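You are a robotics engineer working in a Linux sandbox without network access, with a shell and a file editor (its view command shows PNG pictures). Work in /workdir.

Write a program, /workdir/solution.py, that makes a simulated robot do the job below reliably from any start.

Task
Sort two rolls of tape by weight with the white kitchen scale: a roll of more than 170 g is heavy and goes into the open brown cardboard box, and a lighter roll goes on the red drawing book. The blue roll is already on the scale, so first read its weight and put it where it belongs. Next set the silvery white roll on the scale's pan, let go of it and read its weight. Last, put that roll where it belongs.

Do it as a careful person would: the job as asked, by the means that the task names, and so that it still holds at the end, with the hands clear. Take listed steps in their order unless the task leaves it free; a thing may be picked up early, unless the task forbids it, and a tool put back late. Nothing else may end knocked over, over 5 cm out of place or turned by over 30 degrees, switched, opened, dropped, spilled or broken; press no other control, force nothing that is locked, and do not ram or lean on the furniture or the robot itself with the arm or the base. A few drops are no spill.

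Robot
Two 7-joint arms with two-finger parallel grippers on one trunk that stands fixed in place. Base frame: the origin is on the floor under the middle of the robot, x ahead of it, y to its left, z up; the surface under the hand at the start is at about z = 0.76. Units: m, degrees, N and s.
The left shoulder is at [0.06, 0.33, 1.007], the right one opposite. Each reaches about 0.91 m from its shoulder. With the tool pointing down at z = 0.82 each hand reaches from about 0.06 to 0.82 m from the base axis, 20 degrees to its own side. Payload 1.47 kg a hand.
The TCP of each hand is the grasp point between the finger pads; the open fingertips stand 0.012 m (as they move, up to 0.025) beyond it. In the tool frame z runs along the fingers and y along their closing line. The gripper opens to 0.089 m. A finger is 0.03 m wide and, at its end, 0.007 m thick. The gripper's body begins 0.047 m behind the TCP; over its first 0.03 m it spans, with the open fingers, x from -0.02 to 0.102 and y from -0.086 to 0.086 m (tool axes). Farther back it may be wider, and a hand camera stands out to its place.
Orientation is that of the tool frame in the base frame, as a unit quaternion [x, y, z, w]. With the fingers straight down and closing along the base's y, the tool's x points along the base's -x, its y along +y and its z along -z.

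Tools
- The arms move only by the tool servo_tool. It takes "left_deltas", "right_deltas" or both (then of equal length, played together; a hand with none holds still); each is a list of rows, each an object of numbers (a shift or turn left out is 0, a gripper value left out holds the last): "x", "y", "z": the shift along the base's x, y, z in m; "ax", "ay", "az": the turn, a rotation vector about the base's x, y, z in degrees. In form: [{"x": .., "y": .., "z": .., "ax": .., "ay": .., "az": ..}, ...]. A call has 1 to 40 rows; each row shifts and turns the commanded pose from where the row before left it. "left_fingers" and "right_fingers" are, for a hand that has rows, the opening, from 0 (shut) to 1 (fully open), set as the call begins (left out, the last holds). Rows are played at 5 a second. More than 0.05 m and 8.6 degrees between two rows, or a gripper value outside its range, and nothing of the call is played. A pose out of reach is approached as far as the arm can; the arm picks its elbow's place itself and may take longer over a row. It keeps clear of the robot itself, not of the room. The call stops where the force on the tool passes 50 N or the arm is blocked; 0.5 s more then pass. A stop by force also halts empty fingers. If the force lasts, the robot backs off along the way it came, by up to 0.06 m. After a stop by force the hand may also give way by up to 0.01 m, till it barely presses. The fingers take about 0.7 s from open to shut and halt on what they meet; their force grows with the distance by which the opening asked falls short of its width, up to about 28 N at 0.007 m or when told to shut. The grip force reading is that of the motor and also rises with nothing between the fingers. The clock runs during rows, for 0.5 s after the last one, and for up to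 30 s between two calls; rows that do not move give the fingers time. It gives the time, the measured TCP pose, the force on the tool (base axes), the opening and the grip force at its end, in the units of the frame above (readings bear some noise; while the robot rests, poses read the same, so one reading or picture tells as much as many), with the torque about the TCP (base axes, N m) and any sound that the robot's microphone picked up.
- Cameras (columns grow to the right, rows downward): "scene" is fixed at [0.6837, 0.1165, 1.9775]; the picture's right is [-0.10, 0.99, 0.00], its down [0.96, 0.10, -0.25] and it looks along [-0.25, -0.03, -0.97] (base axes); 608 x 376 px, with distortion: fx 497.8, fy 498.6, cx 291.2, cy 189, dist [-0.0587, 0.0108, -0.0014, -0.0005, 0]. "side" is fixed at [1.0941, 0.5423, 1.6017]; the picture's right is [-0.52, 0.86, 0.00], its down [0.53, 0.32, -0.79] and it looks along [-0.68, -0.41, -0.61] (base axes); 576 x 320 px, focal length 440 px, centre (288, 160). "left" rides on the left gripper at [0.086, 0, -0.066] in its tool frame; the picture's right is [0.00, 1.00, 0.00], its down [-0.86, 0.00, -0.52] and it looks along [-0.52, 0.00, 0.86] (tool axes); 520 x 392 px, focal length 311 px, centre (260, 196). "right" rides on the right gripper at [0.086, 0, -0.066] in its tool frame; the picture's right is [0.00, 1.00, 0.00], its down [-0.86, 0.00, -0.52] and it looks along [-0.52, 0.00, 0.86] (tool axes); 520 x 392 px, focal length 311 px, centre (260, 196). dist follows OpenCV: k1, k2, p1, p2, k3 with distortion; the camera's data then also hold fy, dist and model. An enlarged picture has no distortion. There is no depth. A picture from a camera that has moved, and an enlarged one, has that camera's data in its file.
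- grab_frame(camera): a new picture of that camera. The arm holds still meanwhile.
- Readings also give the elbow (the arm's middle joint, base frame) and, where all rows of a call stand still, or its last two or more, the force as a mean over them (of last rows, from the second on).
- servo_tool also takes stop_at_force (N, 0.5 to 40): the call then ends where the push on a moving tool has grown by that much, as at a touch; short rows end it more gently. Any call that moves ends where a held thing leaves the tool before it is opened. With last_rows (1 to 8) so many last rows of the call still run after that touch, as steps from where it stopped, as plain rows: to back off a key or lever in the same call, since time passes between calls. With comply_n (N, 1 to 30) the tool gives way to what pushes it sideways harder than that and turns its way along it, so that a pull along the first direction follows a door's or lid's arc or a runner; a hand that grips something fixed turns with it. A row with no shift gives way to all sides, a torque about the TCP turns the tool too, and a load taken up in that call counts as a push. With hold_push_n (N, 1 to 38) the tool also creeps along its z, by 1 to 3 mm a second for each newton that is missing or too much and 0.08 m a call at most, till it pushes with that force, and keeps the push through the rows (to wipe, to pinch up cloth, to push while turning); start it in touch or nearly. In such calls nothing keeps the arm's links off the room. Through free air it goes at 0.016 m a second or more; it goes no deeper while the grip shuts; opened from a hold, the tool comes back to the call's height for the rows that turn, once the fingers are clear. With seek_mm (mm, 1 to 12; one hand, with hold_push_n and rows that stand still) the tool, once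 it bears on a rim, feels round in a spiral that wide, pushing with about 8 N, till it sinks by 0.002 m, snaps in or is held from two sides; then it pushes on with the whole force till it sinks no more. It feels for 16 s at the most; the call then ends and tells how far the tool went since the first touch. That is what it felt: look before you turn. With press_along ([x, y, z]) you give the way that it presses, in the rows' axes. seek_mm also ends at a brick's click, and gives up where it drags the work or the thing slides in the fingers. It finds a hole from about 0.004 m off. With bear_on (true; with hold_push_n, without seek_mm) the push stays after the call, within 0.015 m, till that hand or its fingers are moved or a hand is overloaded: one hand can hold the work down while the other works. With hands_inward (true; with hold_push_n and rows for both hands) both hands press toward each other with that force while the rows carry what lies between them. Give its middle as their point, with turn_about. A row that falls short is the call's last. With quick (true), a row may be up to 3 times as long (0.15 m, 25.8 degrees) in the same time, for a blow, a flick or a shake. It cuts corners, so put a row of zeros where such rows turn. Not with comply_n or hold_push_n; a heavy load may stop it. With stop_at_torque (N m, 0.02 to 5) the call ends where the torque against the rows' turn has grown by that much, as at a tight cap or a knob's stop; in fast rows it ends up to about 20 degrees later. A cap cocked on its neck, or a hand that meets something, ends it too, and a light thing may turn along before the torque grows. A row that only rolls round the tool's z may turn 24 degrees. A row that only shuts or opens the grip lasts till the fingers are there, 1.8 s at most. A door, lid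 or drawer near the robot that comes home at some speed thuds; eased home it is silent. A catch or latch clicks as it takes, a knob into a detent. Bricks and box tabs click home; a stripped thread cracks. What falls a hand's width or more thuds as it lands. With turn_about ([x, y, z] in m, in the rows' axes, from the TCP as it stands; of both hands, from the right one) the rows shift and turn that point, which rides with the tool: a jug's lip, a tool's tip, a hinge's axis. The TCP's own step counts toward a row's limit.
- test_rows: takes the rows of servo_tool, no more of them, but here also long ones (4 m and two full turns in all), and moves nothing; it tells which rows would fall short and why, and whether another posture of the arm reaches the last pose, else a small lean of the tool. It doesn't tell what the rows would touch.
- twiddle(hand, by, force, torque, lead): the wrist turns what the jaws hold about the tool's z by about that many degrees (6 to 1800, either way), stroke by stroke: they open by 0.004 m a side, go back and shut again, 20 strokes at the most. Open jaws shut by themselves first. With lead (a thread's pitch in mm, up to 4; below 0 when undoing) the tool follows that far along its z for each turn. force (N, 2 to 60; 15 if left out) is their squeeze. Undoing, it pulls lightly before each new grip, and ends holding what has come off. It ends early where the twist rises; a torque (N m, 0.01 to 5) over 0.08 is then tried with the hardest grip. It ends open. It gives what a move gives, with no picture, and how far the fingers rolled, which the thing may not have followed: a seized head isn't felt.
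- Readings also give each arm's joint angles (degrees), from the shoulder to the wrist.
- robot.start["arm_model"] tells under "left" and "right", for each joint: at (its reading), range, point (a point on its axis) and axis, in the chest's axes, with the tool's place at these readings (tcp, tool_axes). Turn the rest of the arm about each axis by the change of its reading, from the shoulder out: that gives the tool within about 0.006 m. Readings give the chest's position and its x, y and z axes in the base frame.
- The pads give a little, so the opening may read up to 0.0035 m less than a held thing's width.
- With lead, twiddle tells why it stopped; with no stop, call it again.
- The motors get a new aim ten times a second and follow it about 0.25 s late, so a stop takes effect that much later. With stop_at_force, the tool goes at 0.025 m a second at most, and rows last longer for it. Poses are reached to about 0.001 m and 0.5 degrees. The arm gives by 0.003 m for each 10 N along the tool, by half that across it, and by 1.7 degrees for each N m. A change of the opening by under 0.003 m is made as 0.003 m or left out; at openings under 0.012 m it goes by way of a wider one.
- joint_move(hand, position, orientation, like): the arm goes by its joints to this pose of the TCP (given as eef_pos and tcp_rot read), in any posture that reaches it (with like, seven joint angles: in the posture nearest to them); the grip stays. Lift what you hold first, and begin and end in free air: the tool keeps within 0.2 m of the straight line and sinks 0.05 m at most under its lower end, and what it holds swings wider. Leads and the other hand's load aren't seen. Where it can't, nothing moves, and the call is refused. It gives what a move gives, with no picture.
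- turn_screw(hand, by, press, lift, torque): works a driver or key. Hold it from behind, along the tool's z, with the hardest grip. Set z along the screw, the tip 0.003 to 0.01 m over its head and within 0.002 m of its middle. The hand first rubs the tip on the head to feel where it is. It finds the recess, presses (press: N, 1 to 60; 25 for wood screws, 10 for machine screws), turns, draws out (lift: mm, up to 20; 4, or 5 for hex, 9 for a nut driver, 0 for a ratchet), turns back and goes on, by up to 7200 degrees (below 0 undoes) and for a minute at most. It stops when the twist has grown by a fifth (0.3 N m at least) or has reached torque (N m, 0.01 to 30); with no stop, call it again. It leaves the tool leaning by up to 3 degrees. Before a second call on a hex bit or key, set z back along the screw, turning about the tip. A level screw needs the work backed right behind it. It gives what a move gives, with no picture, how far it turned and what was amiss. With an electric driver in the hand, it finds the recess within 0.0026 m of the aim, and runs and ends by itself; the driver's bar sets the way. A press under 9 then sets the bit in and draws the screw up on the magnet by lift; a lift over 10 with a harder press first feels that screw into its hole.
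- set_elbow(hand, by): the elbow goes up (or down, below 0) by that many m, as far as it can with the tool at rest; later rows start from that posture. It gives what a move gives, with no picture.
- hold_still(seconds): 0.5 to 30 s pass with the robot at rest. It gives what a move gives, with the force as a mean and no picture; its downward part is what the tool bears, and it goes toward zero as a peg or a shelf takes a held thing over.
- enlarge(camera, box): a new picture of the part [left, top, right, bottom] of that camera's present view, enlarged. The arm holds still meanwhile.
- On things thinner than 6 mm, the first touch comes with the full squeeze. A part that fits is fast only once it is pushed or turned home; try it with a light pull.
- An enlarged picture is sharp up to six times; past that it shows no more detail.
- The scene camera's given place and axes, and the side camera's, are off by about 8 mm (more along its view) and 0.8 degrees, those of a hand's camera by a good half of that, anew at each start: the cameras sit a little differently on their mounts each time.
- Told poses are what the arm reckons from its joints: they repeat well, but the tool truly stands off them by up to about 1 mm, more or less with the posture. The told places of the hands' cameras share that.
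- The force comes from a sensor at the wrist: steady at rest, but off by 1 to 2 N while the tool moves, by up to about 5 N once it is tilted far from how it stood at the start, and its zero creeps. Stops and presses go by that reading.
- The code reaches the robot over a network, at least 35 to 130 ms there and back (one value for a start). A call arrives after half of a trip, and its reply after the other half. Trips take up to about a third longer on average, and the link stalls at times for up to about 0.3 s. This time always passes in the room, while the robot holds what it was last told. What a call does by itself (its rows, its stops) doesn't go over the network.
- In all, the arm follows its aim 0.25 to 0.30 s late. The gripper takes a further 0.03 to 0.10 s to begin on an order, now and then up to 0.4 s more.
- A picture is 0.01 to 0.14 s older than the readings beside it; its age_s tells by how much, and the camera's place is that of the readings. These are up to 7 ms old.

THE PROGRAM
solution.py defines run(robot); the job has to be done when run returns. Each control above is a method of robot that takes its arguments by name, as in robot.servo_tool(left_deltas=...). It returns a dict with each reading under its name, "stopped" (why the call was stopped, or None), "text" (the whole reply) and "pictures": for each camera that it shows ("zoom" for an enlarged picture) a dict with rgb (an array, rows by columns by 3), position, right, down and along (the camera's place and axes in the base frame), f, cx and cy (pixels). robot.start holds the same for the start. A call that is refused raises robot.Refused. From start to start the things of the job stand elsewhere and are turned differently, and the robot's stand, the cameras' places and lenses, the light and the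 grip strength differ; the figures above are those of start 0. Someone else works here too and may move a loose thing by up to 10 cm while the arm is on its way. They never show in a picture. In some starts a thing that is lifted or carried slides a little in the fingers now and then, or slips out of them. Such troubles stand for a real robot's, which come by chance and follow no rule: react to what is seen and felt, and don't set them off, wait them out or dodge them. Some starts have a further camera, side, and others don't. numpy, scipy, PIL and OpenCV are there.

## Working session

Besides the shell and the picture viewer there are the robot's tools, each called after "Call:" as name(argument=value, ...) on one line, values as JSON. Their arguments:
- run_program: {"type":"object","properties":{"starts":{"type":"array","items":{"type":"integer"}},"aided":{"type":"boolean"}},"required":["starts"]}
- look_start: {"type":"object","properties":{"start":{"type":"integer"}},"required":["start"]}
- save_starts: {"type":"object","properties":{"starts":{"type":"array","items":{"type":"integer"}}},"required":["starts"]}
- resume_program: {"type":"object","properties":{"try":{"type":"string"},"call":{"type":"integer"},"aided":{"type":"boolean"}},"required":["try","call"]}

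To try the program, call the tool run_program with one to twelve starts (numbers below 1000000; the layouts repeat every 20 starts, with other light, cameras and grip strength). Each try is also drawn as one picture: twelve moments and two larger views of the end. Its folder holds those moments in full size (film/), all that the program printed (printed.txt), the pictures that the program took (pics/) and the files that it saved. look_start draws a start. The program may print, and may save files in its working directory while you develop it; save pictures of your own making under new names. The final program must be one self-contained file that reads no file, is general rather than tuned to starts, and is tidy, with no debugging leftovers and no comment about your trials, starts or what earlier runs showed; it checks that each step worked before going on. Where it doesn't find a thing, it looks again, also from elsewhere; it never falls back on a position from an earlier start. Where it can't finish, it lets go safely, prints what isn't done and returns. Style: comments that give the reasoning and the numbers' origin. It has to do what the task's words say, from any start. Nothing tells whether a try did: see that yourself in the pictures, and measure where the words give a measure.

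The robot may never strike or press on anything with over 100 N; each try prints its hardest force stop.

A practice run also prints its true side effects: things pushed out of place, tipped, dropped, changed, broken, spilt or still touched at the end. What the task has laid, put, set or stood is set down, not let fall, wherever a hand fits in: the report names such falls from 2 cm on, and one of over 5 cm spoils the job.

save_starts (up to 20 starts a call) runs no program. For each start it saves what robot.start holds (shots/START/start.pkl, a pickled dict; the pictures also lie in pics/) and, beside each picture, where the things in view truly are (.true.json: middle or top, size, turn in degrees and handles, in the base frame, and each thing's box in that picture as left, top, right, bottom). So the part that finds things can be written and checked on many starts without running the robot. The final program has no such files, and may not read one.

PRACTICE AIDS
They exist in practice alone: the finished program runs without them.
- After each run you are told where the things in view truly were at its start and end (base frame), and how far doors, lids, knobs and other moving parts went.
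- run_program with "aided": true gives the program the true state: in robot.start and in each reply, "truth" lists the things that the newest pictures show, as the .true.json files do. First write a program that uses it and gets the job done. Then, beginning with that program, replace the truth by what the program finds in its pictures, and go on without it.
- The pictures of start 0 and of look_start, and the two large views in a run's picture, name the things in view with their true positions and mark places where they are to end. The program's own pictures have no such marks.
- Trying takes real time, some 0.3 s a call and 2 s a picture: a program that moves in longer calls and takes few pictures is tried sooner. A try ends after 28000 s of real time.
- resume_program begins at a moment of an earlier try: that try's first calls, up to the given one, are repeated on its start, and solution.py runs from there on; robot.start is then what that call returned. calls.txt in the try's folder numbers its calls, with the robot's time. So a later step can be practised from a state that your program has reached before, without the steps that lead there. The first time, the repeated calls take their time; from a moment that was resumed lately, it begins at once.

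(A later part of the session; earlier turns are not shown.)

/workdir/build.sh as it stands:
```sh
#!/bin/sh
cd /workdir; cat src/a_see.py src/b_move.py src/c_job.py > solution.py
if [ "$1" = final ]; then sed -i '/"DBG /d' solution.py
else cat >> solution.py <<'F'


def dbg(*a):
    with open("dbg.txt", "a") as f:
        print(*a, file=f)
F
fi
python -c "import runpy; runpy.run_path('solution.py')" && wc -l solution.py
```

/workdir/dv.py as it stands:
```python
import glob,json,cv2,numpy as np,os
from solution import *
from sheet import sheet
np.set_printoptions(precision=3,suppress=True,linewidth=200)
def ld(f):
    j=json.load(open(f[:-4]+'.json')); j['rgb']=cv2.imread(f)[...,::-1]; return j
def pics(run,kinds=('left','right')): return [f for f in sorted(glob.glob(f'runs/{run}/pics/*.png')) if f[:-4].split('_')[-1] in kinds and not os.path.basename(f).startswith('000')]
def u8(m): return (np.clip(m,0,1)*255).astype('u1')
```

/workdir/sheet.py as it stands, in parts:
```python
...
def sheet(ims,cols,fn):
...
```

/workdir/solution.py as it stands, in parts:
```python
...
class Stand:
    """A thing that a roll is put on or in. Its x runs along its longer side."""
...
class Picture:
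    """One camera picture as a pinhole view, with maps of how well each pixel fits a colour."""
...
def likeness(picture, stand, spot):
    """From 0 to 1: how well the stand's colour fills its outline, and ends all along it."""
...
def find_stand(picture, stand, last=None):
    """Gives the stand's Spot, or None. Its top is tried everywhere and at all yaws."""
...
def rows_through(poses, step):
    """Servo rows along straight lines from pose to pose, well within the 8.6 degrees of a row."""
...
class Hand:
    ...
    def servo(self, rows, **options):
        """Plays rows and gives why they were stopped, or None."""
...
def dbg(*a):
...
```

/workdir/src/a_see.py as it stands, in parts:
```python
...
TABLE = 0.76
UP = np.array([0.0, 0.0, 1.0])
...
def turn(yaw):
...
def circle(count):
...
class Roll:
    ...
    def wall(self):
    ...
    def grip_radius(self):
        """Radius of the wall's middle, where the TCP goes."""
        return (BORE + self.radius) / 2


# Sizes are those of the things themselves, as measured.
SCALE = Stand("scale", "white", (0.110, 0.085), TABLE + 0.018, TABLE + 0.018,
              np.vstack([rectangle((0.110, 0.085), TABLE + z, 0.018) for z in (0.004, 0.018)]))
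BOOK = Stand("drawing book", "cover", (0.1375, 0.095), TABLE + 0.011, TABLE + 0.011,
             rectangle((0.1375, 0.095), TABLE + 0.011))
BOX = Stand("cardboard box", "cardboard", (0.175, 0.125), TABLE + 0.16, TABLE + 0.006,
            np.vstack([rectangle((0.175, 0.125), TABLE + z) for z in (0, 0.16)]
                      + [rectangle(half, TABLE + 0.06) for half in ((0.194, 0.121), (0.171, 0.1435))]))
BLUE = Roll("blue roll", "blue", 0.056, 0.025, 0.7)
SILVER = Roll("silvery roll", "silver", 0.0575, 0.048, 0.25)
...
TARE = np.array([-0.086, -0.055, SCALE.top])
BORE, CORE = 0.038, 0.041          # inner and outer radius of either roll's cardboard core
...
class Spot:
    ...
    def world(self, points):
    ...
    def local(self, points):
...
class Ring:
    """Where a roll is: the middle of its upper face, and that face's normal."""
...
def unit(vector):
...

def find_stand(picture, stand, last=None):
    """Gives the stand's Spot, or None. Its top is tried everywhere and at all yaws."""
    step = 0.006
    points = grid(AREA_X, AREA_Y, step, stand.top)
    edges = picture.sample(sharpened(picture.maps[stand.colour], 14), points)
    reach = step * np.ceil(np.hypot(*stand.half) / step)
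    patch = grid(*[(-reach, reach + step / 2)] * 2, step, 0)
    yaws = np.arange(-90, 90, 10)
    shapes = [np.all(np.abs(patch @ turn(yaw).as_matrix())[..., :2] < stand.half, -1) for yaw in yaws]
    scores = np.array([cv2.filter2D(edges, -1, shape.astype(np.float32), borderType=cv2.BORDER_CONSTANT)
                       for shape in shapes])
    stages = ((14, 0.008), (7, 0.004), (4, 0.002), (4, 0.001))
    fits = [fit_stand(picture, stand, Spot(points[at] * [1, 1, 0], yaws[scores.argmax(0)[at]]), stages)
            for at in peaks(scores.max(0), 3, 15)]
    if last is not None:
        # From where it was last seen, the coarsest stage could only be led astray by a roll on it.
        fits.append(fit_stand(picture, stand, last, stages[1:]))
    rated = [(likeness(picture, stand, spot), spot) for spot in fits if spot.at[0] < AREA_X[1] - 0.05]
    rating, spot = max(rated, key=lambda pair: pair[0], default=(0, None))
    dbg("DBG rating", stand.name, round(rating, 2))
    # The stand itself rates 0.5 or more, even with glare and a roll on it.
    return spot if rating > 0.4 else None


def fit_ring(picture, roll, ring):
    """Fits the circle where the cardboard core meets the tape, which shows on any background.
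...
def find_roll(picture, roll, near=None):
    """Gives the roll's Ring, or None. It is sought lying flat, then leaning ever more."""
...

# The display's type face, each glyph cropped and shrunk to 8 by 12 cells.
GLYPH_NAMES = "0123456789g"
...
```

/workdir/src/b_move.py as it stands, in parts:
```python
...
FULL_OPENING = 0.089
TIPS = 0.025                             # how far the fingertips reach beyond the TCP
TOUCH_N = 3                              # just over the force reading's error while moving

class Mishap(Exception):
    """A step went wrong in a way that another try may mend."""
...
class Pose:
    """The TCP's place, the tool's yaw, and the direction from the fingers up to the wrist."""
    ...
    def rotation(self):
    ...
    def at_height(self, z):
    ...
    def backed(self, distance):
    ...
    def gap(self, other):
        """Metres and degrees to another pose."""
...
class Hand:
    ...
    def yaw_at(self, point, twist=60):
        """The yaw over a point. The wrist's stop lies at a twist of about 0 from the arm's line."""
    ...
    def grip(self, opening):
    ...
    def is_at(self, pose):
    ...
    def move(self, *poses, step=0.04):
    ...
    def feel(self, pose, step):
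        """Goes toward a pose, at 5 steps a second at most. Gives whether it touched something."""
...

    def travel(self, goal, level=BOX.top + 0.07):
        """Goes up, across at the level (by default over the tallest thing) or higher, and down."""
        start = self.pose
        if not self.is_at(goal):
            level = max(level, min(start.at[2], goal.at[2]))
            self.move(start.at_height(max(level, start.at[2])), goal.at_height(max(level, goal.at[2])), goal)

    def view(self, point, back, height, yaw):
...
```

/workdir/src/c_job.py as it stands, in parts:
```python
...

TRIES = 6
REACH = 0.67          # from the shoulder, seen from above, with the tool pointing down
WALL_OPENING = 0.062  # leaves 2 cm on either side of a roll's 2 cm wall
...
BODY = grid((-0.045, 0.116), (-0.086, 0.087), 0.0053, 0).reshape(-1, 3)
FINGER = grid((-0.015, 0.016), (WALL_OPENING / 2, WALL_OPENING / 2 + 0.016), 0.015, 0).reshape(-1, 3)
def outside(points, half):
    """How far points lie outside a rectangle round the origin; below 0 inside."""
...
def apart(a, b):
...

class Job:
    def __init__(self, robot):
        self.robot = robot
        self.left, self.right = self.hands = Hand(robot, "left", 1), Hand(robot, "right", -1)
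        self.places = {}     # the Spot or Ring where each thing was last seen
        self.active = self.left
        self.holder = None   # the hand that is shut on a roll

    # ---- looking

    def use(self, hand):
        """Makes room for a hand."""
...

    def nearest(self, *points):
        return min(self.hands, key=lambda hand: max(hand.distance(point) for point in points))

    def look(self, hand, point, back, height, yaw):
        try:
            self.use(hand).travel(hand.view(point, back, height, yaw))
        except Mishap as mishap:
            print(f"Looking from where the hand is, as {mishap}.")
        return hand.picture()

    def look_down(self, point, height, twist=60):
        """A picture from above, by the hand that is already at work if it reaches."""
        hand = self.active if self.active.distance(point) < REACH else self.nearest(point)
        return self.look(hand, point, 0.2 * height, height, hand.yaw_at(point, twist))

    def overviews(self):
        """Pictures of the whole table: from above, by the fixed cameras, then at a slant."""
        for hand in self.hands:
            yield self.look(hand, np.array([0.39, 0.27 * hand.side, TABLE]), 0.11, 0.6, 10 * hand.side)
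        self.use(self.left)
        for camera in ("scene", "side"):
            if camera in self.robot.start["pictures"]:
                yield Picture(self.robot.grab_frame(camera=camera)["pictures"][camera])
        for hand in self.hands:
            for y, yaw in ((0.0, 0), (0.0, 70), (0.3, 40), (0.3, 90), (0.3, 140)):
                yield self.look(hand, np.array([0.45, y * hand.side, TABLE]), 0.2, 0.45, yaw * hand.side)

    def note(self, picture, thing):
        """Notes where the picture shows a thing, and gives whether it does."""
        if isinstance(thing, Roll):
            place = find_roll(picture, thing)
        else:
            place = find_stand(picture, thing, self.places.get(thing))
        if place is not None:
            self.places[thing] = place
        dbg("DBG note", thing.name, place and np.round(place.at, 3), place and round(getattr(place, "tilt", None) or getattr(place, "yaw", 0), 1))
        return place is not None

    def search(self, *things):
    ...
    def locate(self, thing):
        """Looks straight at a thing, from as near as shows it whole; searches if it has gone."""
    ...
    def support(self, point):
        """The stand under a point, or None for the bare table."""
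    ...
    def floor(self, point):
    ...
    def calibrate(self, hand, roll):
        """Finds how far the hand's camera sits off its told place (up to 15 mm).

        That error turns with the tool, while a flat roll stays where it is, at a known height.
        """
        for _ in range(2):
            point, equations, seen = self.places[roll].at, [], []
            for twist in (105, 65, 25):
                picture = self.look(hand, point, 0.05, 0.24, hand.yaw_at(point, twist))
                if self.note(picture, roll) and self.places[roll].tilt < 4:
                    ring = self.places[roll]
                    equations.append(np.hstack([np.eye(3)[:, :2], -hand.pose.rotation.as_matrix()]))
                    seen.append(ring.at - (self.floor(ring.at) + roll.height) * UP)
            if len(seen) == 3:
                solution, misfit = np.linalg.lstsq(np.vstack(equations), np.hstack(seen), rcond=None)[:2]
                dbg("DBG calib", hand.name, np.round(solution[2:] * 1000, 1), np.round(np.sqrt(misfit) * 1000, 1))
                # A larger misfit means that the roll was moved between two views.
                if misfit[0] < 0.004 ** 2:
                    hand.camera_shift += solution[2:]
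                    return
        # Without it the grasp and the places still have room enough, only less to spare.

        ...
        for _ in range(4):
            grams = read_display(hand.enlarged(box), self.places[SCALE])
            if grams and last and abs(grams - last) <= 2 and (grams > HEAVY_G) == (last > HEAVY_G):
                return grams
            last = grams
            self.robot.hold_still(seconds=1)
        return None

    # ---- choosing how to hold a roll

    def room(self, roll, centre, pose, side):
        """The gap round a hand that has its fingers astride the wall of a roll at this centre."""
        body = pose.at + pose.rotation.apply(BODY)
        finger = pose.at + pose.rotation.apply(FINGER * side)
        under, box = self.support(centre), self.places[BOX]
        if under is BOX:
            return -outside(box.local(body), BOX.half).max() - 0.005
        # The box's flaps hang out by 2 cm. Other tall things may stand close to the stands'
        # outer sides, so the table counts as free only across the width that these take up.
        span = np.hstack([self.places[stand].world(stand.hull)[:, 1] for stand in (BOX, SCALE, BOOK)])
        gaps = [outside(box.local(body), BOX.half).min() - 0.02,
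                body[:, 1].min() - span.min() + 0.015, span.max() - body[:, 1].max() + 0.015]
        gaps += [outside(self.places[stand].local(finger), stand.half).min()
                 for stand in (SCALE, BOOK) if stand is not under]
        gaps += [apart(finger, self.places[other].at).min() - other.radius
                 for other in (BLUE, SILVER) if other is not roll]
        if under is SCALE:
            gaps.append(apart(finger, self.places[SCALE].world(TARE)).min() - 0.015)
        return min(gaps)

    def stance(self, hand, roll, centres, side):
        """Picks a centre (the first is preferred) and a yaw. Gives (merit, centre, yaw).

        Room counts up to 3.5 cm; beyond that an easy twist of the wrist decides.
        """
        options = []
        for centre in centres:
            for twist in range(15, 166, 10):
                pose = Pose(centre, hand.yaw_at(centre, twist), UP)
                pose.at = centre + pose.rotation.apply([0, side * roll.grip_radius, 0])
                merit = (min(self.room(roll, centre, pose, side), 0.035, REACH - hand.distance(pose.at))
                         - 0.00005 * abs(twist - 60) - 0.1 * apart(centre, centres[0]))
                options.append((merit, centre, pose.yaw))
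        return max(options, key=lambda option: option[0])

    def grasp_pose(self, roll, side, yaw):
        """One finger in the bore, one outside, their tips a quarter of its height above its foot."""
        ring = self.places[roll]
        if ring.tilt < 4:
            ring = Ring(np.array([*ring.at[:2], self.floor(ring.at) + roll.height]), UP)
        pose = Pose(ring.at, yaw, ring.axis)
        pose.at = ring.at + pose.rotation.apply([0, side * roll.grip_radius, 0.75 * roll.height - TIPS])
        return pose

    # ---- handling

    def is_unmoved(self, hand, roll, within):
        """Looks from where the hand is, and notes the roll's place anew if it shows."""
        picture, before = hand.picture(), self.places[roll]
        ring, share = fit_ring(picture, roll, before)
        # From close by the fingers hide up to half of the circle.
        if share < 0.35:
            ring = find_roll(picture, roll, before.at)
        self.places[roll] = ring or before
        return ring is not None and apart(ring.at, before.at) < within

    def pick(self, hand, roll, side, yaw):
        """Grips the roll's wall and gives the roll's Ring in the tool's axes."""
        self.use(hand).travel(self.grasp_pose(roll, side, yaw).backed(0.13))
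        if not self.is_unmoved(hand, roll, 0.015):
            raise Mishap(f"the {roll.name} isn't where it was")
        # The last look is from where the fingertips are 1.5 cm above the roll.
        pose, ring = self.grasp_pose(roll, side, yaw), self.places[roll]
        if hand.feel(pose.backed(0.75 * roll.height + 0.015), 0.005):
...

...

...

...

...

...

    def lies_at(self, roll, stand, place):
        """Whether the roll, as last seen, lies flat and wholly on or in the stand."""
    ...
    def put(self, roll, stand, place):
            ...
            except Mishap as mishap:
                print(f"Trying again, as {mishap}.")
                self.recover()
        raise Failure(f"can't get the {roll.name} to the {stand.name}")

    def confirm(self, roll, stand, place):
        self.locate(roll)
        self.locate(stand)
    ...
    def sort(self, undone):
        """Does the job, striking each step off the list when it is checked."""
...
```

View /workdir/pics/run.png

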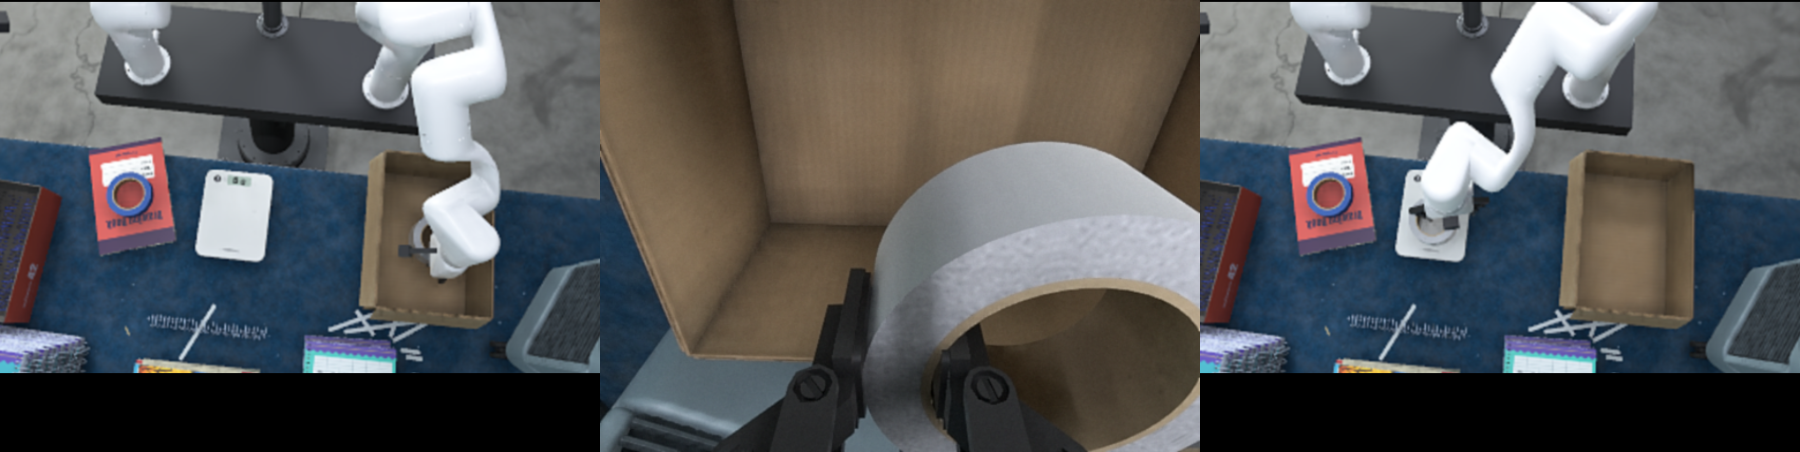

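```bash
cd /workdir; for s in 8 11 12 13; do grep -A1 rating runs/010_start$s/dbg.txt | awk '/rating/{r=$NF; getline; if (r<0.6) print NR, r, $0}' | cut -c1-80 | tr '\n' ';'; echo; done
python - <<'E'
s=open('src/c_job.py').read()
s=s.replace('TRIES = 6','TRIES = 8')
s=s.replace('''        """A picture from above, by the hand that is already at work if it reaches."""
        hand = self.active if self.active.distance(point) < REACH else self.nearest(point)
''','''        """A picture from above, by the hand that is already at work if it reaches with ease."""
        hand = min(self.hands, key=lambda hand: hand.distance(point))
        if self.active.distance(point) < REACH - 0.07:
            hand = self.active
''')
a=s.index('    def nearest'); b=s.index('    def look(')
s=s[:a]+s[b:]
a=s.index('    # ---- choosing how to hold'); b=s.index('    def lies_at')
s=s[:a]+'''    # ---- choosing how to hold a roll

    def lying_at(self, roll, point):
        """The Ring of a roll that lies flat at this point, on whatever is there."""
        return Ring(np.array([*point[:2], self.floor(point) + roll.height]), UP)

    def seat(self, roll):
        """The roll's Ring as last seen. If it lies flat, its height is known better than seen."""
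        ring = self.places[roll]
        return self.lying_at(roll, ring.at) if ring.tilt < 4 else ring

    def room(self, roll, ring, pose, side):
        """The gap round a hand that has its fingers astride the wall of the roll."""
        body = pose.at + pose.rotation.apply(BODY)
        finger = pose.at + pose.rotation.apply(FINGER * [1, side, 1])
        under, box = self.support(ring.at), self.places[BOX]
        if under is BOX:
            return -outside(box.local(body), BOX.half).max() - 0.005
        # The box's flaps hang out by 2 cm. Other tall things may stand close to the stands'
        # outer sides, so the table counts as free only across the width that these take up.
        span = np.hstack([self.places[stand].world(stand.hull)[:, 1] for stand in (BOX, SCALE, BOOK)])
        gaps = [outside(box.local(body), BOX.half).min() - 0.02,
                body[:, 1].min() - span.min() + 0.015, span.max() - body[:, 1].max() + 0.015]
        # Low things matter to the outer finger alone.
        gaps += [outside(self.places[stand].local(finger), stand.half).min() + 0.01
                 for stand in (SCALE, BOOK) if stand is not under]
        gaps += [apart(finger, self.places[other].at).min() - other.radius
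                 for other in (BLUE, SILVER) if other is not roll]
        gaps.append(apart(finger, self.places[SCALE].world(TARE)).min() - 0.015)
        return min(gaps)

    def stance(self, hand, roll, rings, side):
        """The best way to hold the roll at one of these Rings, of which the first is preferred.

        Room and spare reach count up to 3.5 cm. Beyond that the small terms decide: an easy
        twist of the wrist, a short reach, and the upper side of a roll that leans.
        """
        options = []
        for ring in rings:
            for twist in range(15, 166, 10):
                yaw = hand.yaw_at(ring.at, twist)
                pose = wall_grip(roll, ring, side, yaw)
                distance = hand.distance(pose.at)
                merit = (min(self.room(roll, ring, pose, side), REACH - distance, 0.035)
                         - 0.00005 * abs(twist - 60) - 0.01 * distance - 0.1 * apart(ring.at, rings[0].at)
                         + 0.3 * (pose.at[2] - ring.at[2]))
                options.append(Stance(hand, side, ring, yaw, merit))
        return max(options, key=lambda option: option.merit)

    def plan(self, roll, stand, place):
        """The stances for taking the roll and for putting it, with one hand and one grip."""
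        # In the box the roll may lie up to 3 cm off its middle line, to make room for the hand.
        shifts = (0, -0.015, 0.015, -0.03, 0.03) if stand is BOX else (0,)
        goals = [self.lying_at(roll, self.places[stand].world(place + [0, shift, 0])) for shift in shifts]
        plans = [[self.stance(hand, roll, rings, side) for rings in ([self.seat(roll)], goals)]
                 for hand in self.hands for side in (1, -1)]
        # The tighter end of the way counts three times as much as the other.
        return max(plans, key=lambda plan: np.sort([stance.merit for stance in plan]) @ [3, 1])

    # ---- handling

    def check_unmoved(self, hand, roll, within):
        """Looks from where the hand is, and notes the roll's place anew."""
        picture, before = hand.picture(), self.places[roll]
        ring, share = fit_ring(picture, roll, before)
        # From close by the fingers hide up to half of the circle.
        if share < 0.35:
            ring = find_roll(picture, roll, before.at)
        dbg("DBG unmoved", round(share, 2), ring and np.round((ring.at - before.at) * 1000), ring and round(ring.tilt, 1))
        self.places[roll] = ring or before
        if ring is None or apart(ring.at, before.at) > within:
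            raise Mishap(f"the {roll.name} isn't where it was")

    def pick(self, roll, stance):
        """Grips the roll's wall, looking twice on the way down in case it is moved meanwhile."""
        hand = self.use(stance.hand)
        hand.travel(wall_grip(roll, self.seat(roll), stance.side, stance.yaw).backed(0.13))
        self.check_unmoved(hand, roll, 0.015)
        pose = wall_grip(roll, self.seat(roll), stance.side, stance.yaw)
        if hand.feel(pose.backed(roll.depth + 0.015), 0.005):
            raise Mishap(f"something is in the way above the {roll.name}")
        self.check_unmoved(hand, roll, 0.008)
        hand.grip(WALL_OPENING)
        if hand.feel(pose, 0.003):
            if hand.pose.gap(pose)[0] > roll.depth / 2:
                raise Mishap(f"the fingers met something at the {roll.name}")
            # They are deep enough, but reach 6 mm farther as they shut.
            hand.move(hand.pose.backed(0.007))
        hand.grip(0)
        self.holder = hand
        self.check_grip(roll)

    def check_grip(self, roll):
        dbg("DBG grip", self.holder.opening, self.holder.readings["t"])
        if abs(self.holder.opening - roll.wall) > 0.009:
            raise Mishap(f"the {roll.name} isn't in the fingers")

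    def set_down(self, roll, stance):
        """Carries the held roll over, lowers it till it is felt to rest, and only then lets go."""
        hand, pose = stance.hand, wall_grip(roll, stance.ring, stance.side, stance.yaw)
        # It goes no higher than it must: 4 cm over a roll on the scale, or over the box if near it.
        way = self.places[BOX].local(np.linspace(hand.pose.at, pose.at, 20))
        highest = BOX.top if outside(way, BOX.half).min() < 0.13 else SCALE.top + SILVER.height
        level = highest + 0.04 + roll.height - roll.depth + TIPS
        hand.move(hand.pose.at_height(level), step=0.025)
        self.check_grip(roll)
        hand.move(pose.at_height(level), step=0.03)
        self.check_grip(roll)
        # The last part is slow, since a stop comes 0.25 s late. The height is found by touch,
        # as the roll may have slid down in the fingers, at most by their depth in it.
        touched = hand.feel(pose.backed(0.015), 0.005) or hand.feel(pose.backed(-0.025), 0.0015)
        self.check_grip(roll)
        dbg("DBG touch", round((hand.pose.at[2] - pose.at[2]) * 1000, 1), hand.readings[hand.name + "_ft_force"])
        if not touched or hand.pose.at[2] > pose.at[2] + roll.depth:
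            raise Mishap(f"the {roll.name} found no rest at the right height")
        self.places[roll] = stance.ring
        self.release()

    def release(self):
        """Opens just clear of the wall and draws the fingers straight out of the roll."""
        hand, self.holder = self.holder, None
        hand.grip(0.048)
        hand.move(hand.pose.backed(0.07), step=0.02)
        hand.grip(FULL_OPENING)

    def holds(self):
        return self.holder is not None and self.holder.opening > 0.008

    def recover(self):
        """Leaves both hands empty, open and above everything. A held roll is first set down."""
        if self.holds():
            self.holder.feel(self.holder.pose.at_height(TABLE), 0.004)
        if self.holder:
            self.release()
        for hand in self.hands:
            if hand.pose.at[2] < CLEAR_HEIGHT:
                hand.move(hand.pose.at_height(CLEAR_HEIGHT), step=0.03)
            if hand.opening < 0.08:
                hand.grip(FULL_OPENING)

    def transfer(self, roll, stand, place):
        """One go at taking the roll to a place, which is given in the stand's own axes."""
        self.locate(stand)
        self.locate(roll)
        taking, putting = self.plan(roll, stand, place)
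        dbg("DBG plan", taking.hand.name, taking.side, round(taking.merit, 3), round(taking.yaw), round(putting.merit, 3), round(putting.yaw))
        self.pick(roll, taking)
        try:
            self.set_down(roll, putting)
        except Mishap:
            # With the roll in the camera's way nothing can be found anew, so it goes back first.
            if self.holds():
                self.set_down(roll, taking)
            raise

'''+s[b:]
s=s.replace('''class Job:
''','''def wall_grip(roll, ring, side, yaw):
    """The pose with one finger in the bore and the other, on this side of the tool, outside."""
    pose = Pose(ring.at, yaw, ring.axis)
    pose.at = ring.at + pose.rotation.apply([0, side * roll.grip_radius, roll.depth - TIPS])
    return pose


@dataclass
class Stance:
    """How a hand holds a roll at one end of its way."""
    hand: Hand
    side: int
    ring: Ring
    yaw: float
    merit: float


class Job:
''')
s=s.replace('''                         + 0.3 * (pose.at[2] - ring.at[2]))''','''                         + 0.3 * (pose.backed(roll.depth - TIPS).at[2] - ring.at[2]))''')
s=s.replace("seen.append(ring.at - (self.floor(ring.at) + roll.height) * UP)","seen.append(ring.at - self.lying_at(roll, ring.at).at * UP)")
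open('src/c_job.py','w').write(s)
s=open('src/a_see.py').read()
s=s.replace('''        return (BORE + self.radius) / 2
''','''        return (BORE + self.radius) / 2

    @property
    def depth(self):
        """How far down the wall the fingertips go: deep, yet 6 mm or more clear of its foot."""
        return 0.75 * self.height
''')
open('src/a_see.py','w').write(s)
s=open('src/b_move.py').read()
s=s.replace('''TOUCH_N = 3 ''','''CLEAR_HEIGHT = BOX.top + 0.07            # a TCP height at which an empty hand clears everything
TOUCH_N = 3 ''')
s=s.replace('''    def travel(self, goal, level=BOX.top + 0.07):
        """Goes up, across at the level (by default over the tallest thing) or higher, and down."""
        start = self.pose
        if not self.is_at(goal):
            level = max(level, min(start.at[2], goal.at[2]))
            self.move(start.at_height(max(level, start.at[2])), goal.at_height(max(level, goal.at[2])), goal)
''','''    def travel(self, goal):
        """Goes up, across over everything, and down."""
        if not self.is_at(goal):
            self.move(*(pose.at_height(max(CLEAR_HEIGHT, pose.at[2])) for pose in (self.pose, goal)), goal)
''')
open('src/b_move.py','w').write(s)
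E
./build.sh
cat > drop_test.py <<'E'


def run(robot):
    job = Job(robot)
    job.search(SCALE, BOOK, BOX, BLUE, SILVER)
    for hand in job.hands:
        job.calibrate(hand, BLUE)
    def tr(name):
        t=[t for t in robot.grab_frame(camera="scene")["truth"] if t["name"]==name]
        return t and (t[0]["centre"], t[0].get("tilt"))
    def drop(roll, stand, place, z, home, spot):
        job.locate(roll)
        taking, putting = job.plan(roll, stand, np.array(place))
        try:
            job.pick(roll, taking)
        except Mishap:
            job.recover(); job.locate(roll); taking, putting = job.plan(roll, stand, np.array(place)); job.pick(roll, taking)
        hand = taking.hand
        ring = Ring(np.array([*job.places[stand].world(np.array(place))[:2], z + roll.height]), UP)
        pose = wall_grip(roll, ring, taking.side, putting.yaw)
        hand.move(hand.pose.at_height(pose.at[2]), pose)
        hand.grip(0.06); job.recover(); robot.hold_still(seconds=2)
        hand.travel(hand.rest)
        print("dropped", roll.name, stand.name, place, tr("masking tape" if roll is BLUE else "duct tape"))
        try:
            ring = job.locate(roll); print(" seen", np.round(ring.at, 3), round(ring.tilt))
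            if ring.tilt > 40 and not hasattr(job, "lay_flat"): return True
            job.put(roll, home, spot); print(" recovered")
        except (Failure, Mishap) as e:
            print(" FAILED", e); job.recover(); return True
    Z = np.zeros(3)
    for a in SCENARIOS(Z):
        if drop(*a): break
E
cp solution.py sol_dev.py; (cat sol_dev.py drop_test.py; echo '
SCENARIOS = lambda Z: [(BLUE, SCALE, [0.02, -0.10, 0], 0.86, SCALE, PAN), (BLUE, SCALE, [0.13, 0, 0], 0.86, BOOK, Z), (SILVER, SCALE, [0.02, 0.095, 0], 0.96, SCALE, PAN), (SILVER, BOX, [0.1, 0.05, 0], 0.96, BOX, Z), (SILVER, BOX, [0.0, -0.11, 0], 0.96, BOX, Z), (SILVER, BOX, [0.0, -0.14, 0], 0.96, BOX, Z)]') > solution.py
```

```text
4 0 DBG note drawing book None None;12 0.38 DBG note scale None None;18 0.44 DBG note scale [ 0.466 -0.03   0.   ] 2.4;
4 0.02 DBG note drawing book None None;6 0.44 DBG note cardboard box [0.376 0.38  0.   ] 3.0;30 0.49 DBG note cardboard box [0.373 0.385 0.   ] 0.0;33 0.47 DBG note cardboard box [0.373 0.385 0.   ] 0.3;
4 0.0 DBG note drawing book None None;12 0.44 DBG note scale [ 0.416 -0.03   0.   ] 0.3;
4 0.02 DBG note drawing book None None;12 0.48 DBG note scale [ 0.413 -0.094  0.   ] 0.3;15 0.5 DBG note scale [ 0.411 -0.094  0.   ] 0.3;
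927 solution.py
```

Call:
run_program(starts=[14,15], aided=true)

```text
start 14: the program crashed; ended at 229 s after 128 calls; force stops 0; side effects: none; picture: runs/011_start14/film.png
truly, at the start (base frame, m): masking tape middle [0.478, -0.08, 0.79], turned -90.0 degrees; drawing book middle [0.474, -0.381, 0.765], turned 72.0 degrees; duct tape middle [0.576, 0.096, 0.784], turned 1.0 degrees; kitchen scale pan top [0.478, -0.08, 0.778], turned -90.0 degrees; open cardboard box middle [0.482, 0.377, 0.84], turned 0.0 degrees; kitchen scale tare button middle [0.374, -0.135, 0.779], slid to -0.0 (shut 0.0, open 0.002); kitchen scale middle [0.46, -0.08, 0.769], turned -90.0 degrees
truly, at the end (base frame, m): masking tape middle [0.475, -0.383, 0.783], turned -121.0 degrees; drawing book middle [0.474, -0.381, 0.765], turned 72.0 degrees; duct tape middle [0.514, 0.092, 0.784], turned 3.0 degrees; kitchen scale pan top [0.478, -0.08, 0.778], turned -90.0 degrees; open cardboard box middle [0.482, 0.377, 0.84], turned 0.0 degrees; kitchen scale middle [0.46, -0.08, 0.769], turned -90.0 degrees; paper offcut middle [0.683, 0.24, 0.76], its own corners [[0.65, 0.302, 0.76], [0.708, 0.175, 0.76], [0.716, 0.179, 0.76], [0.659, 0.306, 0.76]], 100% lying open; paper offcut middle [0.687, 0.262, 0.76], its own corners [[0.71, 0.289, 0.76], [0.657, 0.243, 0.76], [0.664, 0.236, 0.76], [0.716, 0.282, 0.76]], 100% lying open; kitchen scale tare button middle [0.374, -0.135, 0.779], slid to -0.0 (shut 0.0, open 0.002); paper offcut middle [0.689, 0.312, 0.76], its own corners [[0.661, 0.408, 0.76], [0.708, 0.214, 0.76], [0.717, 0.216, 0.76], [0.67, 0.411, 0.76]], 100% lying open; paper offcut middle [0.662, 0.34, 0.76], its own corners [[0.715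, 0.329, 0.76], [0.611, 0.36, 0.76], [0.609, 0.351, 0.76], [0.712, 0.32, 0.76]], 100% lying open; binding coil middle [0.735, -0.112, 0.775], turned -1.0 degrees; paper offcut middle [0.678, 0.401, 0.76], its own corners [[0.631, 0.468, 0.76], [0.718, 0.33, 0.76], [0.726, 0.335, 0.76], [0.639, 0.473, 0.76]], 100% lying open; paper offcut middle [0.742, 0.375, 0.76], its own corners [[0.738, 0.398, 0.76], [0.736, 0.352, 0.76], [0.745, 0.351, 0.76], [0.747, 0.398, 0.76]], 100% lying open; paper offcut middle [0.75, -0.134, 0.76], its own corners [[0.819, -0.161, 0.76], [0.685, -0.097, 0.76], [0.681, -0.106, 0.76], [0.814, -0.17, 0.76]], 100% lying open; paper offcut middle [0.756, 0.385, 0.76], its own corners [[0.752, 0.404, 0.76], [0.75, 0.366, 0.76], [0.76, 0.365, 0.76], [0.762, 0.404, 0.76]], 100% lying open
truly, parts that move: kitchen scale tare button slides from 0 (shut) to 2 (open) mm: -0 at the start, -0 to -0 on the way, -0 at the end; fan rotor turns from 0 (shut) to 360 (open) degrees: -0 at the start, -0 to -0 on the way, -0 at the end
dropped blue roll scale [0.02, -0.1, 0] ([0.479, -0.195, 0.784], 12)
 seen [ 0.479 -0.198  0.798] 12
 recovered
dropped blue roll scale [0.13, 0, 0] ([0.608, -0.073, 0.783], 11)
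 seen [ 0.61  -0.073  0.797] 11
 recovered
Traceback (most recent call last):
  File "solution.py", line 960, in run
    if drop(*a): break
       ~~~~^^^^
  File "solution.py", line 948, in drop
    hand.move(hand.pose.at_height(pose.at[2]), pose)
    ~~~~~~~~~^^^^^^^^^^^^^^^^^^^^^^^^^^^^^^^^^^^^^^^
  File "solution.py", line 497, in move
    raise Mishap(f"the {self.name} hand fell short ({stopped or 'out of reach'})")
<run_path>.Mishap: the left hand fell short (stopped in row 4 (left hand): the held thing left the tool; the commanded pose is now the measured one)

start 15: the program ran to its end; ended at 488 s after 257 calls; force stops 0; side effects: duct tape was dropped, not set down; duct tape was let fall 11 cm into its place; picture: runs/011_start15/film.png
truly, at the start (base frame, m): masking tape middle [0.428, -0.08, 0.79], turned -90.0 degrees; drawing book middle [0.375, -0.35, 0.765], turned -162.0 degrees; duct tape middle [0.506, 0.119, 0.784], turned -32.0 degrees; kitchen scale pan top [0.428, -0.08, 0.778], turned -90.0 degrees; open cardboard box middle [0.432, 0.377, 0.84], turned 0.0 degrees
truly, at the end (base frame, m): masking tape middle [0.374, -0.351, 0.783], turned 177.0 degrees; drawing book middle [0.375, -0.35, 0.765], turned -162.0 degrees; duct tape middle [0.43, 0.281, 0.822], turned -172.0 degrees; kitchen scale pan top [0.428, -0.08, 0.778], turned -90.0 degrees; open cardboard box middle [0.428, 0.375, 0.84], turned 9.0 degrees; fan rotor middle [0.607, 0.698, 1.022], turned to -0.0 degrees (shut 0.0, open 360.0); binding coil middle [0.685, -0.112, 0.775], turned -1.0 degrees; kitchen scale middle [0.41, -0.08, 0.769], turned -90.0 degrees; paper offcut middle [0.7, -0.133, 0.76], its own corners [[0.769,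 -0.161, 0.76], [0.635, -0.097, 0.76], [0.631, -0.106, 0.76], [0.764, -0.17, 0.76]], 100% lying open; kitchen scale tare button middle [0.324, -0.135, 0.779], slid to -0.0 (shut 0.0, open 0.002)
truly, parts that move: fan rotor turns from 0 (shut) to 360 (open) degrees: -0 at the start, -0 to -0 on the way, -0 at the end; kitchen scale tare button slides from 0 (shut) to 2 (open) mm: -0 at the start, -0 to -0 on the way, -0 at the end; first castor wheel turns from 0 (shut) to 360 (open) degrees: -0 at the start, -0 to -0 on the way, -0 at the end; second castor fork turns from 0 (shut) to 360 (open) degrees: -0 at the start, -0 to -0 on the way, -0 at the end; first castor fork turns from 0 (shut) to 360 (open) degrees: -0 at the start, -0 to -0 on the way, -0 at the end; second castor wheel turns from 0 (shut) to 360 (open) degrees: 0 at the start, 0 to 0 on the way, 0 at the end
dropped blue roll scale [0.02, -0.1, 0] ([0.436, -0.194, 0.788], 5)
 seen [ 0.435 -0.194  0.801] 4
 recovered
dropped blue roll scale [0.13, 0, 0] ([0.561, -0.077, 0.783], 11)
 seen [ 0.562 -0.076  0.796] 11
 recovered
dropped silvery roll scale [0.02, 0.095, 0] ([0.417, 0.079, 0.784], 0)
 seen [0.418 0.08  0.805] 0
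 recovered
dropped silvery roll cardboard box [0.1, 0.05, 0] ([0.428, 0.421, 0.79], 0)
 seen [0.43  0.422 0.812] 1
 recovered
dropped silvery roll cardboard box [0.0, -0.11, 0] ([0.43, 0.281, 0.822], 90)
 FAILED can't find the silvery roll
```

```bash
cd /workdir; cp sol_dev.py solution.py; grep -B2 "left the tool" runs/011_start14/dbg.txt | sed 's/\[[^]]*,[^]]*\]//g' | cut -c1-120; cat > t13.py <<'E'
from dv import *
import solution as S
S.dbg=lambda *a:None
F=pics('011_start15',('left','right','scene','side'))[-15:]
r=SILVER
hull=np.vstack([circle(16)[:,[0,2,1]]*r.radius+[0,y,TABLE+r.radius] for y in (-r.height/2,r.height/2)])
E=Stand(r.name,r.colour,(r.radius,r.height/2),TABLE+r.radius,TABLE,hull)
ims=[]
for f in F:
    P=Picture(ld(f)); sp=find_stand(P,E); print(f[-13:],sp and (sp.at,round(sp.yaw),round(likeness(P,E,sp),2)))
    ims.append(cv2.resize(P.rgb.astype('u1'),(260,196)))
sheet(ims[:14],7,'pics/run.png')
E
python t13.py
```

```text
DBG servo left 228.0 [0.474 0.119 0.797] 57 0.0216    None []
DBG grip 0.0216 228.0
DBG servo left 229.3 [0.474 0.119 0.928] 58 0.0    stopped in row 4 (left hand): the held thing left the tool; the comma
/266_left.png None
/268_left.png (array([0.428, 0.282, 0.   ]), 8, np.float32(0.92))
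271_right.png (array([ 0.35 , -0.289,  0.   ]), 18, np.float32(0.56))
273_scene.png (array([0.435, 0.293, 0.   ]), 9, np.float32(0.88))
/274_side.png None
/276_left.png None
/278_left.png None
/280_left.png None
/283_left.png None
/285_left.png None
288_right.png None
290_right.png (array([ 0.239, -0.316,  0.   ]), 75, np.float32(0.43))
293_right.png None
295_right.png None
297_right.png None
```

View /workdir/pics/run.png

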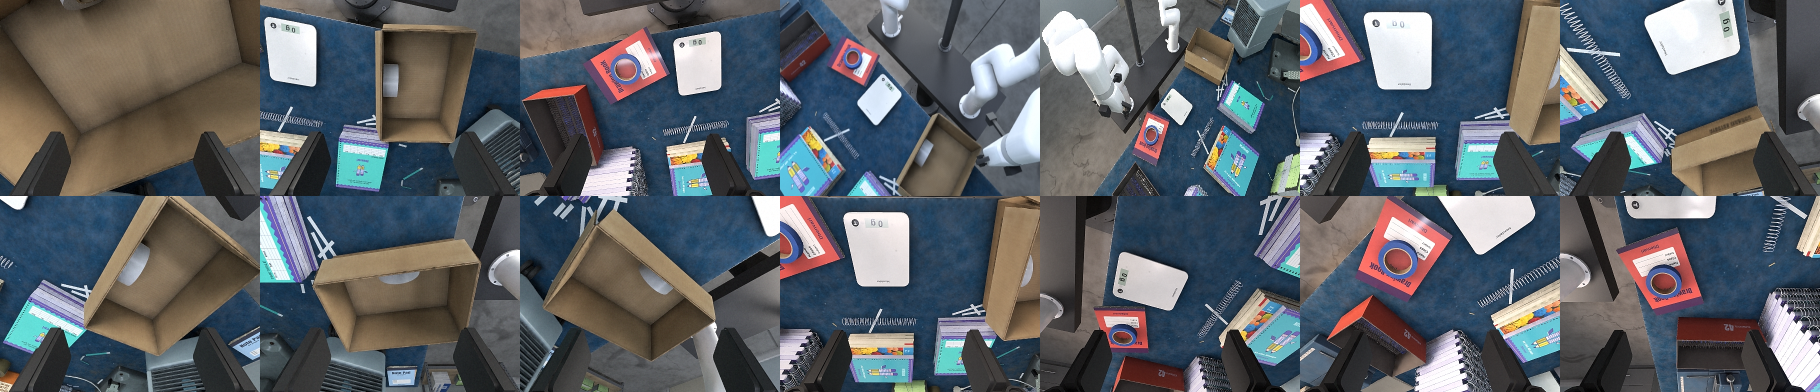

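```bash
cd /workdir; python - <<'E'
s=open('src/a_see.py').read()
s=s.replace('def find_stand(picture, stand, last=None):','def find_stand(picture, stand, last=None, least=0.35):')
s=s.replace('''    # The stand itself rates 0.5 or more, even with glare and a roll on it.
    return spot if rating > 0.4 else None
''','''    # The stand itself rates over 0.4, even with glare and a roll on it.
    return spot if rating > least else None
''')
s=s.replace('''# The display's type face''','''def find_on_edge(picture, roll):
    """Gives the Ring of a roll that stands on edge, or None. From above it is a bar of its colour."""
    middle = (TABLE + roll.radius) * UP
    rim = roll.radius * circle(16)[:, [0, 2, 1]] + middle
    hull = np.vstack([rim + [0, end * roll.height / 2, 0] for end in (1, -1)])
    bar = Stand(roll.name, roll.colour, (roll.radius, roll.height / 2), middle[2], TABLE, hull)
    # It rates about 0.9; the book's white label, which is of like shape, under 0.6.
    spot = find_stand(picture, bar, least=0.65)
    if spot is None:
        return None
    return Ring(spot.world(middle + [0, roll.height / 2, 0]), turn(spot.yaw).apply([0, 1, 0]))


# The display's type face''')
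open('src/a_see.py','w').write(s)
s=open('src/c_job.py').read()
s=s.replace('''        self.active = self.left
''','''        self.fallen = set()  # rolls that have slipped out, and so may lie any way up
        self.active = self.left
''')
s=s.replace('''            place = find_roll(picture, thing)
''','''            place = find_roll(picture, thing)
            if place is None and thing in self.fallen:
                place = find_on_edge(picture, thing)
''')
a=s.index('        """Pictures of the whole table'); b=s.index('    def note')
s=s[:a]+'''        """Pictures of the whole table: by each hand, by the fixed cameras, then from other sides."""
        for hand in self.hands:
            yield self.look(hand, np.array([0.39, 0.27 * hand.side, TABLE]), 0.11, 0.6, 10 * hand.side)
        self.use(self.left)
        for camera in ("scene", "side"):
            if camera in self.robot.start["pictures"]:
                yield Picture(self.robot.grab_frame(camera=camera)["pictures"][camera])
        for hand in self.hands:
            for y, back, yaw in ((0.45, 0.05, 40), (0.3, 0.05, 100), (0.1, 0.05, 60), (0.1, 0.2, 0), (0.3, 0.2, 130)):
                yield self.look(hand, np.array([0.45, y * hand.side, TABLE]), back, 0.45, yaw * hand.side)

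'''+s[b:]
s=s.replace('''    def look_down(self, point, height, twist=60):
        """A picture from above, by the hand that is already at work if it reaches with ease."""
        hand = min(self.hands, key=lambda hand: hand.distance(point))
        if self.active.distance(point) < REACH - 0.07:
            hand = self.active
        return''','''    def hand_for(self, point):
        """The hand that is already at work if it reaches with ease, else the nearer one."""
        if self.active.distance(point) < REACH - 0.07:
            return self.active
        return min(self.hands, key=lambda hand: hand.distance(point))

    def look_down(self, point, height, twist):
        hand = self.hand_for(point)
        return''')
s=s.replace('''    def holds(self):''','''    def lay_flat(self, roll):
        """Tips a roll that stands on edge, or draws one that leans steeply off what it leans on."""
        ring, box = self.places[roll], self.places[BOX]
        point, way = ring.at, unit(ring.axis * [1, 1, 0])
        on_edge = ring.tilt > 70
        if on_edge:
            # Either face may go down, so it is tipped away from the box's wall.
            point = ring.at - ring.axis * roll.height / 2
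            way = max((way, -way), key=lambda w: abs(outside(box.local(point + 0.01 * w), BOX.half)))
        hand = self.use(self.hand_for(point))
        poses = [Pose(point, hand.yaw_at(point, twist), UP) for twist in range(15, 166, 10)]
        pose = max(poses, key=lambda pose: self.room(roll, ring, pose, 1))
        hand.travel(pose.at_height(CLEAR_HEIGHT))
        hand.grip(0)
        touched = hand.feel(pose.backed(TIPS - 0.02), 0.004)
        start = hand.pose
        end = Pose(start.at + 0.065 * way, start.yaw, UP)
        dbg("DBG layflat", on_edge, touched, start.at, way)
        if not on_edge:
            # The fingertips are in the bore and pull its lower side out.
            hand.move(start.backed(0.004))
            hand.servo(rows_through([hand.pose, end.backed(0.004)], 0.004), stop_at_force=2 * TOUCH_N)
        elif touched:
            # Friction on its top takes it over: it tips once that has gone by its width.
            hand.servo(rows_through([start, end], 0.006), hold_push_n=TOUCH_N + 1)
        self.recover()

    def holds(self):''')
s=s.replace('''        self.locate(stand)
        self.locate(roll)
        taking''','''        self.locate(stand)
        # Up to 25 degrees, as on the edge of the scale, the hand can lean along with the roll.
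        if self.locate(roll).tilt > 25:
            self.locate(BOX)
            self.lay_flat(roll)
            raise Mishap(f"the {roll.name} had to be laid flat first")
        taking''')
s=s.replace('''            if self.holds():
                self.set_down(roll, taking)
            raise
''','''            if self.holds():
                self.set_down(roll, taking)
            raise
''')
s=s.replace('''                print(f"Trying again, as {mishap}.")
                self.recover()
''','''                print(f"Trying again, as {mishap}.")
                if self.holder and not self.holds():
                    self.fallen.add(roll)
                    self.places[roll] = self.lying_at(roll, self.holder.pose.at)
                self.recover()
''')
open('src/c_job.py','w').write(s)
s=open('drop_test.py').read()
s=s.replace('''        hand.move(hand.pose.at_height(pose.at[2]), pose)
''','''        try: hand.move(hand.pose.at_height(pose.at[2]), pose)
        except Mishap: print("slip")
        job.fallen.add(roll); job.places[roll] = job.lying_at(roll, hand.pose.at)
''')
open('drop_test.py','w').write(s)
E
./build.sh; cp solution.py sol_dev.py; (cat sol_dev.py drop_test.py; echo '
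SCENARIOS = lambda Z: [(SILVER, BOX, [0.0, y, 0], 0.96, BOX, Z) for y in (-0.11, -0.14, -0.095, -0.155, -0.08, -0.17)] + [(BLUE, BOX, [0.0, -0.15, 0], 0.96, BOOK, Z)]') > solution.py
```

```text
980 solution.py
```

Call:
run_program(starts=[15,16], aided=true)

```text
start 15: the program ran to its end; ended at 654 s after 336 calls; force stops 0; side effects: masking tape tipped; duct tape was dropped, not set down; duct tape was let fall 15 cm into its place; picture: runs/012_start15/film.png
truly, at the start (base frame, m): masking tape middle [0.428, -0.08, 0.79], turned -90.0 degrees; drawing book middle [0.375, -0.35, 0.765], turned -162.0 degrees; duct tape middle [0.506, 0.119, 0.784], turned -32.0 degrees; kitchen scale pan top [0.428, -0.08, 0.778], turned -90.0 degrees; open cardboard box middle [0.432, 0.377, 0.84], turned 0.0 degrees
truly, at the end (base frame, m): masking tape middle [0.373, -0.349, 0.783], turned -9.0 degrees; drawing book middle [0.375, -0.35, 0.765], turned -162.0 degrees; duct tape middle [0.414, 0.389, 0.79], turned -172.0 degrees; kitchen scale pan top [0.428, -0.08, 0.778], turned -90.0 degrees; open cardboard box middle [0.422, 0.361, 0.84], turned 6.0 degrees; kitchen scale tare button middle [0.324, -0.135, 0.779], slid to -0.0 (shut 0.0, open 0.002); fan rotor middle [0.607, 0.698, 1.022], turned to -0.0 degrees (shut 0.0, open 360.0); kitchen scale middle [0.41, -0.08, 0.769], turned -90.0 degrees; binding coil middle [0.569, -0.562, 0.778], turned -93.0 degrees
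truly, parts that move: fan rotor turns from 0 (shut) to 360 (open) degrees: -0 at the start, -0 to -0 on the way, -0 at the end; kitchen scale tare button slides from 0 (shut) to 2 (open) mm: -0 at the start, -0 to -0 on the way, -0 at the end; first castor wheel turns from 0 (shut) to 360 (open) degrees: -0 at the start, -0 to -0 on the way, -0 at the end; first castor fork turns from 0 (shut) to 360 (open) degrees: -0 at the start, -0 to -0 on the way, -0 at the end; second castor fork turns from 0 (shut) to 360 (open) degrees: -0 at the start, -0 to -0 on the way, -0 at the end; second castor wheel turns from 0 (shut) to 360 (open) degrees: 0 at the start, 0 to 0 on the way, 0 at the end
dropped silvery roll cardboard box [0.0, -0.11, 0] ([0.403, 0.357, 0.79], 180)
 seen [0.404 0.357 0.812] 0
 recovered
dropped silvery roll cardboard box [0.0, -0.14, 0] ([0.45, 0.122, 0.784], 0)
 seen [0.45  0.122 0.805] 1
 recovered
dropped silvery roll cardboard box [0.0, -0.095, 0] ([0.441, 0.413, 0.79], 180)
 seen [0.442 0.413 0.812] 1
 recovered
dropped silvery roll cardboard box [0.0, -0.155, 0] ([0.424, 0.094, 0.784], 0)
 seen [0.424 0.094 0.806] 1
 recovered
dropped silvery roll cardboard box [0.0, -0.08, 0] ([0.409, 0.361, 0.79], 180)
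 seen [0.411 0.361 0.812] 0
 recovered
dropped silvery roll cardboard box [0.0, -0.17, 0] ([0.441, 0.103, 0.784], 180)
 seen [0.441 0.103 0.807] 1
 recovered
dropped blue roll cardboard box [0.0, -0.15, 0] ([0.445, 0.132, 0.772], 180)
 seen [0.446 0.131 0.786] 1
 recovered

start 16: the program ran to its end; ended at 225 s after 103 calls; force stops 0; side effects: duct tape was dropped, not set down; duct tape was let fall 15 cm into its place; picture: runs/012_start16/film.png
truly, at the start (base frame, m): masking tape middle [0.378, -0.08, 0.79], turned -90.0 degrees; drawing book middle [0.415, -0.354, 0.765], turned -96.0 degrees; duct tape middle [0.441, 0.139, 0.784], turned 155.0 degrees; kitchen scale pan top [0.378, -0.08, 0.778], turned -90.0 degrees; open cardboard box middle [0.382, 0.377, 0.84], turned 0.0 degrees; kitchen scale middle [0.36, -0.08, 0.769], turned -90.0 degrees; paper offcut middle [0.583, 0.24, 0.76], its own corners [[0.55, 0.302, 0.76], [0.608, 0.175, 0.76], [0.616, 0.179, 0.76], [0.559, 0.306, 0.76]], 100% lying open; paper offcut middle [0.587, 0.262, 0.76], its own corners [[0.61, 0.289, 0.76], [0.557, 0.243, 0.76], [0.564, 0.236, 0.76], [0.616, 0.282, 0.76]], 100% lying open; paper offcut middle [0.562, 0.34, 0.76], its own corners [[0.615, 0.329, 0.76], [0.511, 0.36, 0.76], [0.509, 0.351, 0.76], [0.612, 0.32, 0.76]], 100% lying open; paper offcut middle [0.589, 0.312, 0.76], its own corners [[0.561, 0.408, 0.76], [0.608, 0.214, 0.76], [0.617, 0.216, 0.76], [0.57, 0.411, 0.76]], 100% lying open
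truly, at the end (base frame, m): masking tape middle [0.378, -0.08, 0.79], turned -90.0 degrees; drawing book middle [0.415, -0.354, 0.765], turned -96.0 degrees; duct tape middle [0.374, 0.285, 0.824], turned 6.0 degrees; kitchen scale pan top [0.378, -0.08, 0.778], turned -90.0 degrees; open cardboard box middle [0.373, 0.376, 0.84], turned 7.0 degrees; fan rotor middle [0.557, 0.698, 1.022], turned to -0.0 degrees (shut 0.0, open 360.0); castor fan middle [0.585, 0.747, 0.999], turned -120.0 degrees
truly, parts that move: fan rotor turns from 0 (shut) to 360 (open) degrees: -0 at the start, -0 to -0 on the way, -0 at the end; kitchen scale tare button slides from 0 (shut) to 2 (open) mm: -0 at the start, -0 to -0 on the way, -0 at the end; first castor wheel turns from 0 (shut) to 360 (open) degrees: -0 at the start, -0 to -0 on the way, -0 at the end; first castor fork turns from 0 (shut) to 360 (open) degrees: -0 at the start, -0 to -0 on the way, -0 at the end; second castor wheel turns from 0 (shut) to 360 (open) degrees: 0 at the start, 0 to 0 on the way, 0 at the end
dropped silvery roll cardboard box [0.0, -0.11, 0] ([0.374, 0.29, 0.822], 90)
 seen [0.372 0.316 0.818] 90
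Trying again, as the silvery roll had to be laid flat first.
Trying again, as the silvery roll had to be laid flat first.
 FAILED can't get a clear view of the silvery roll
```

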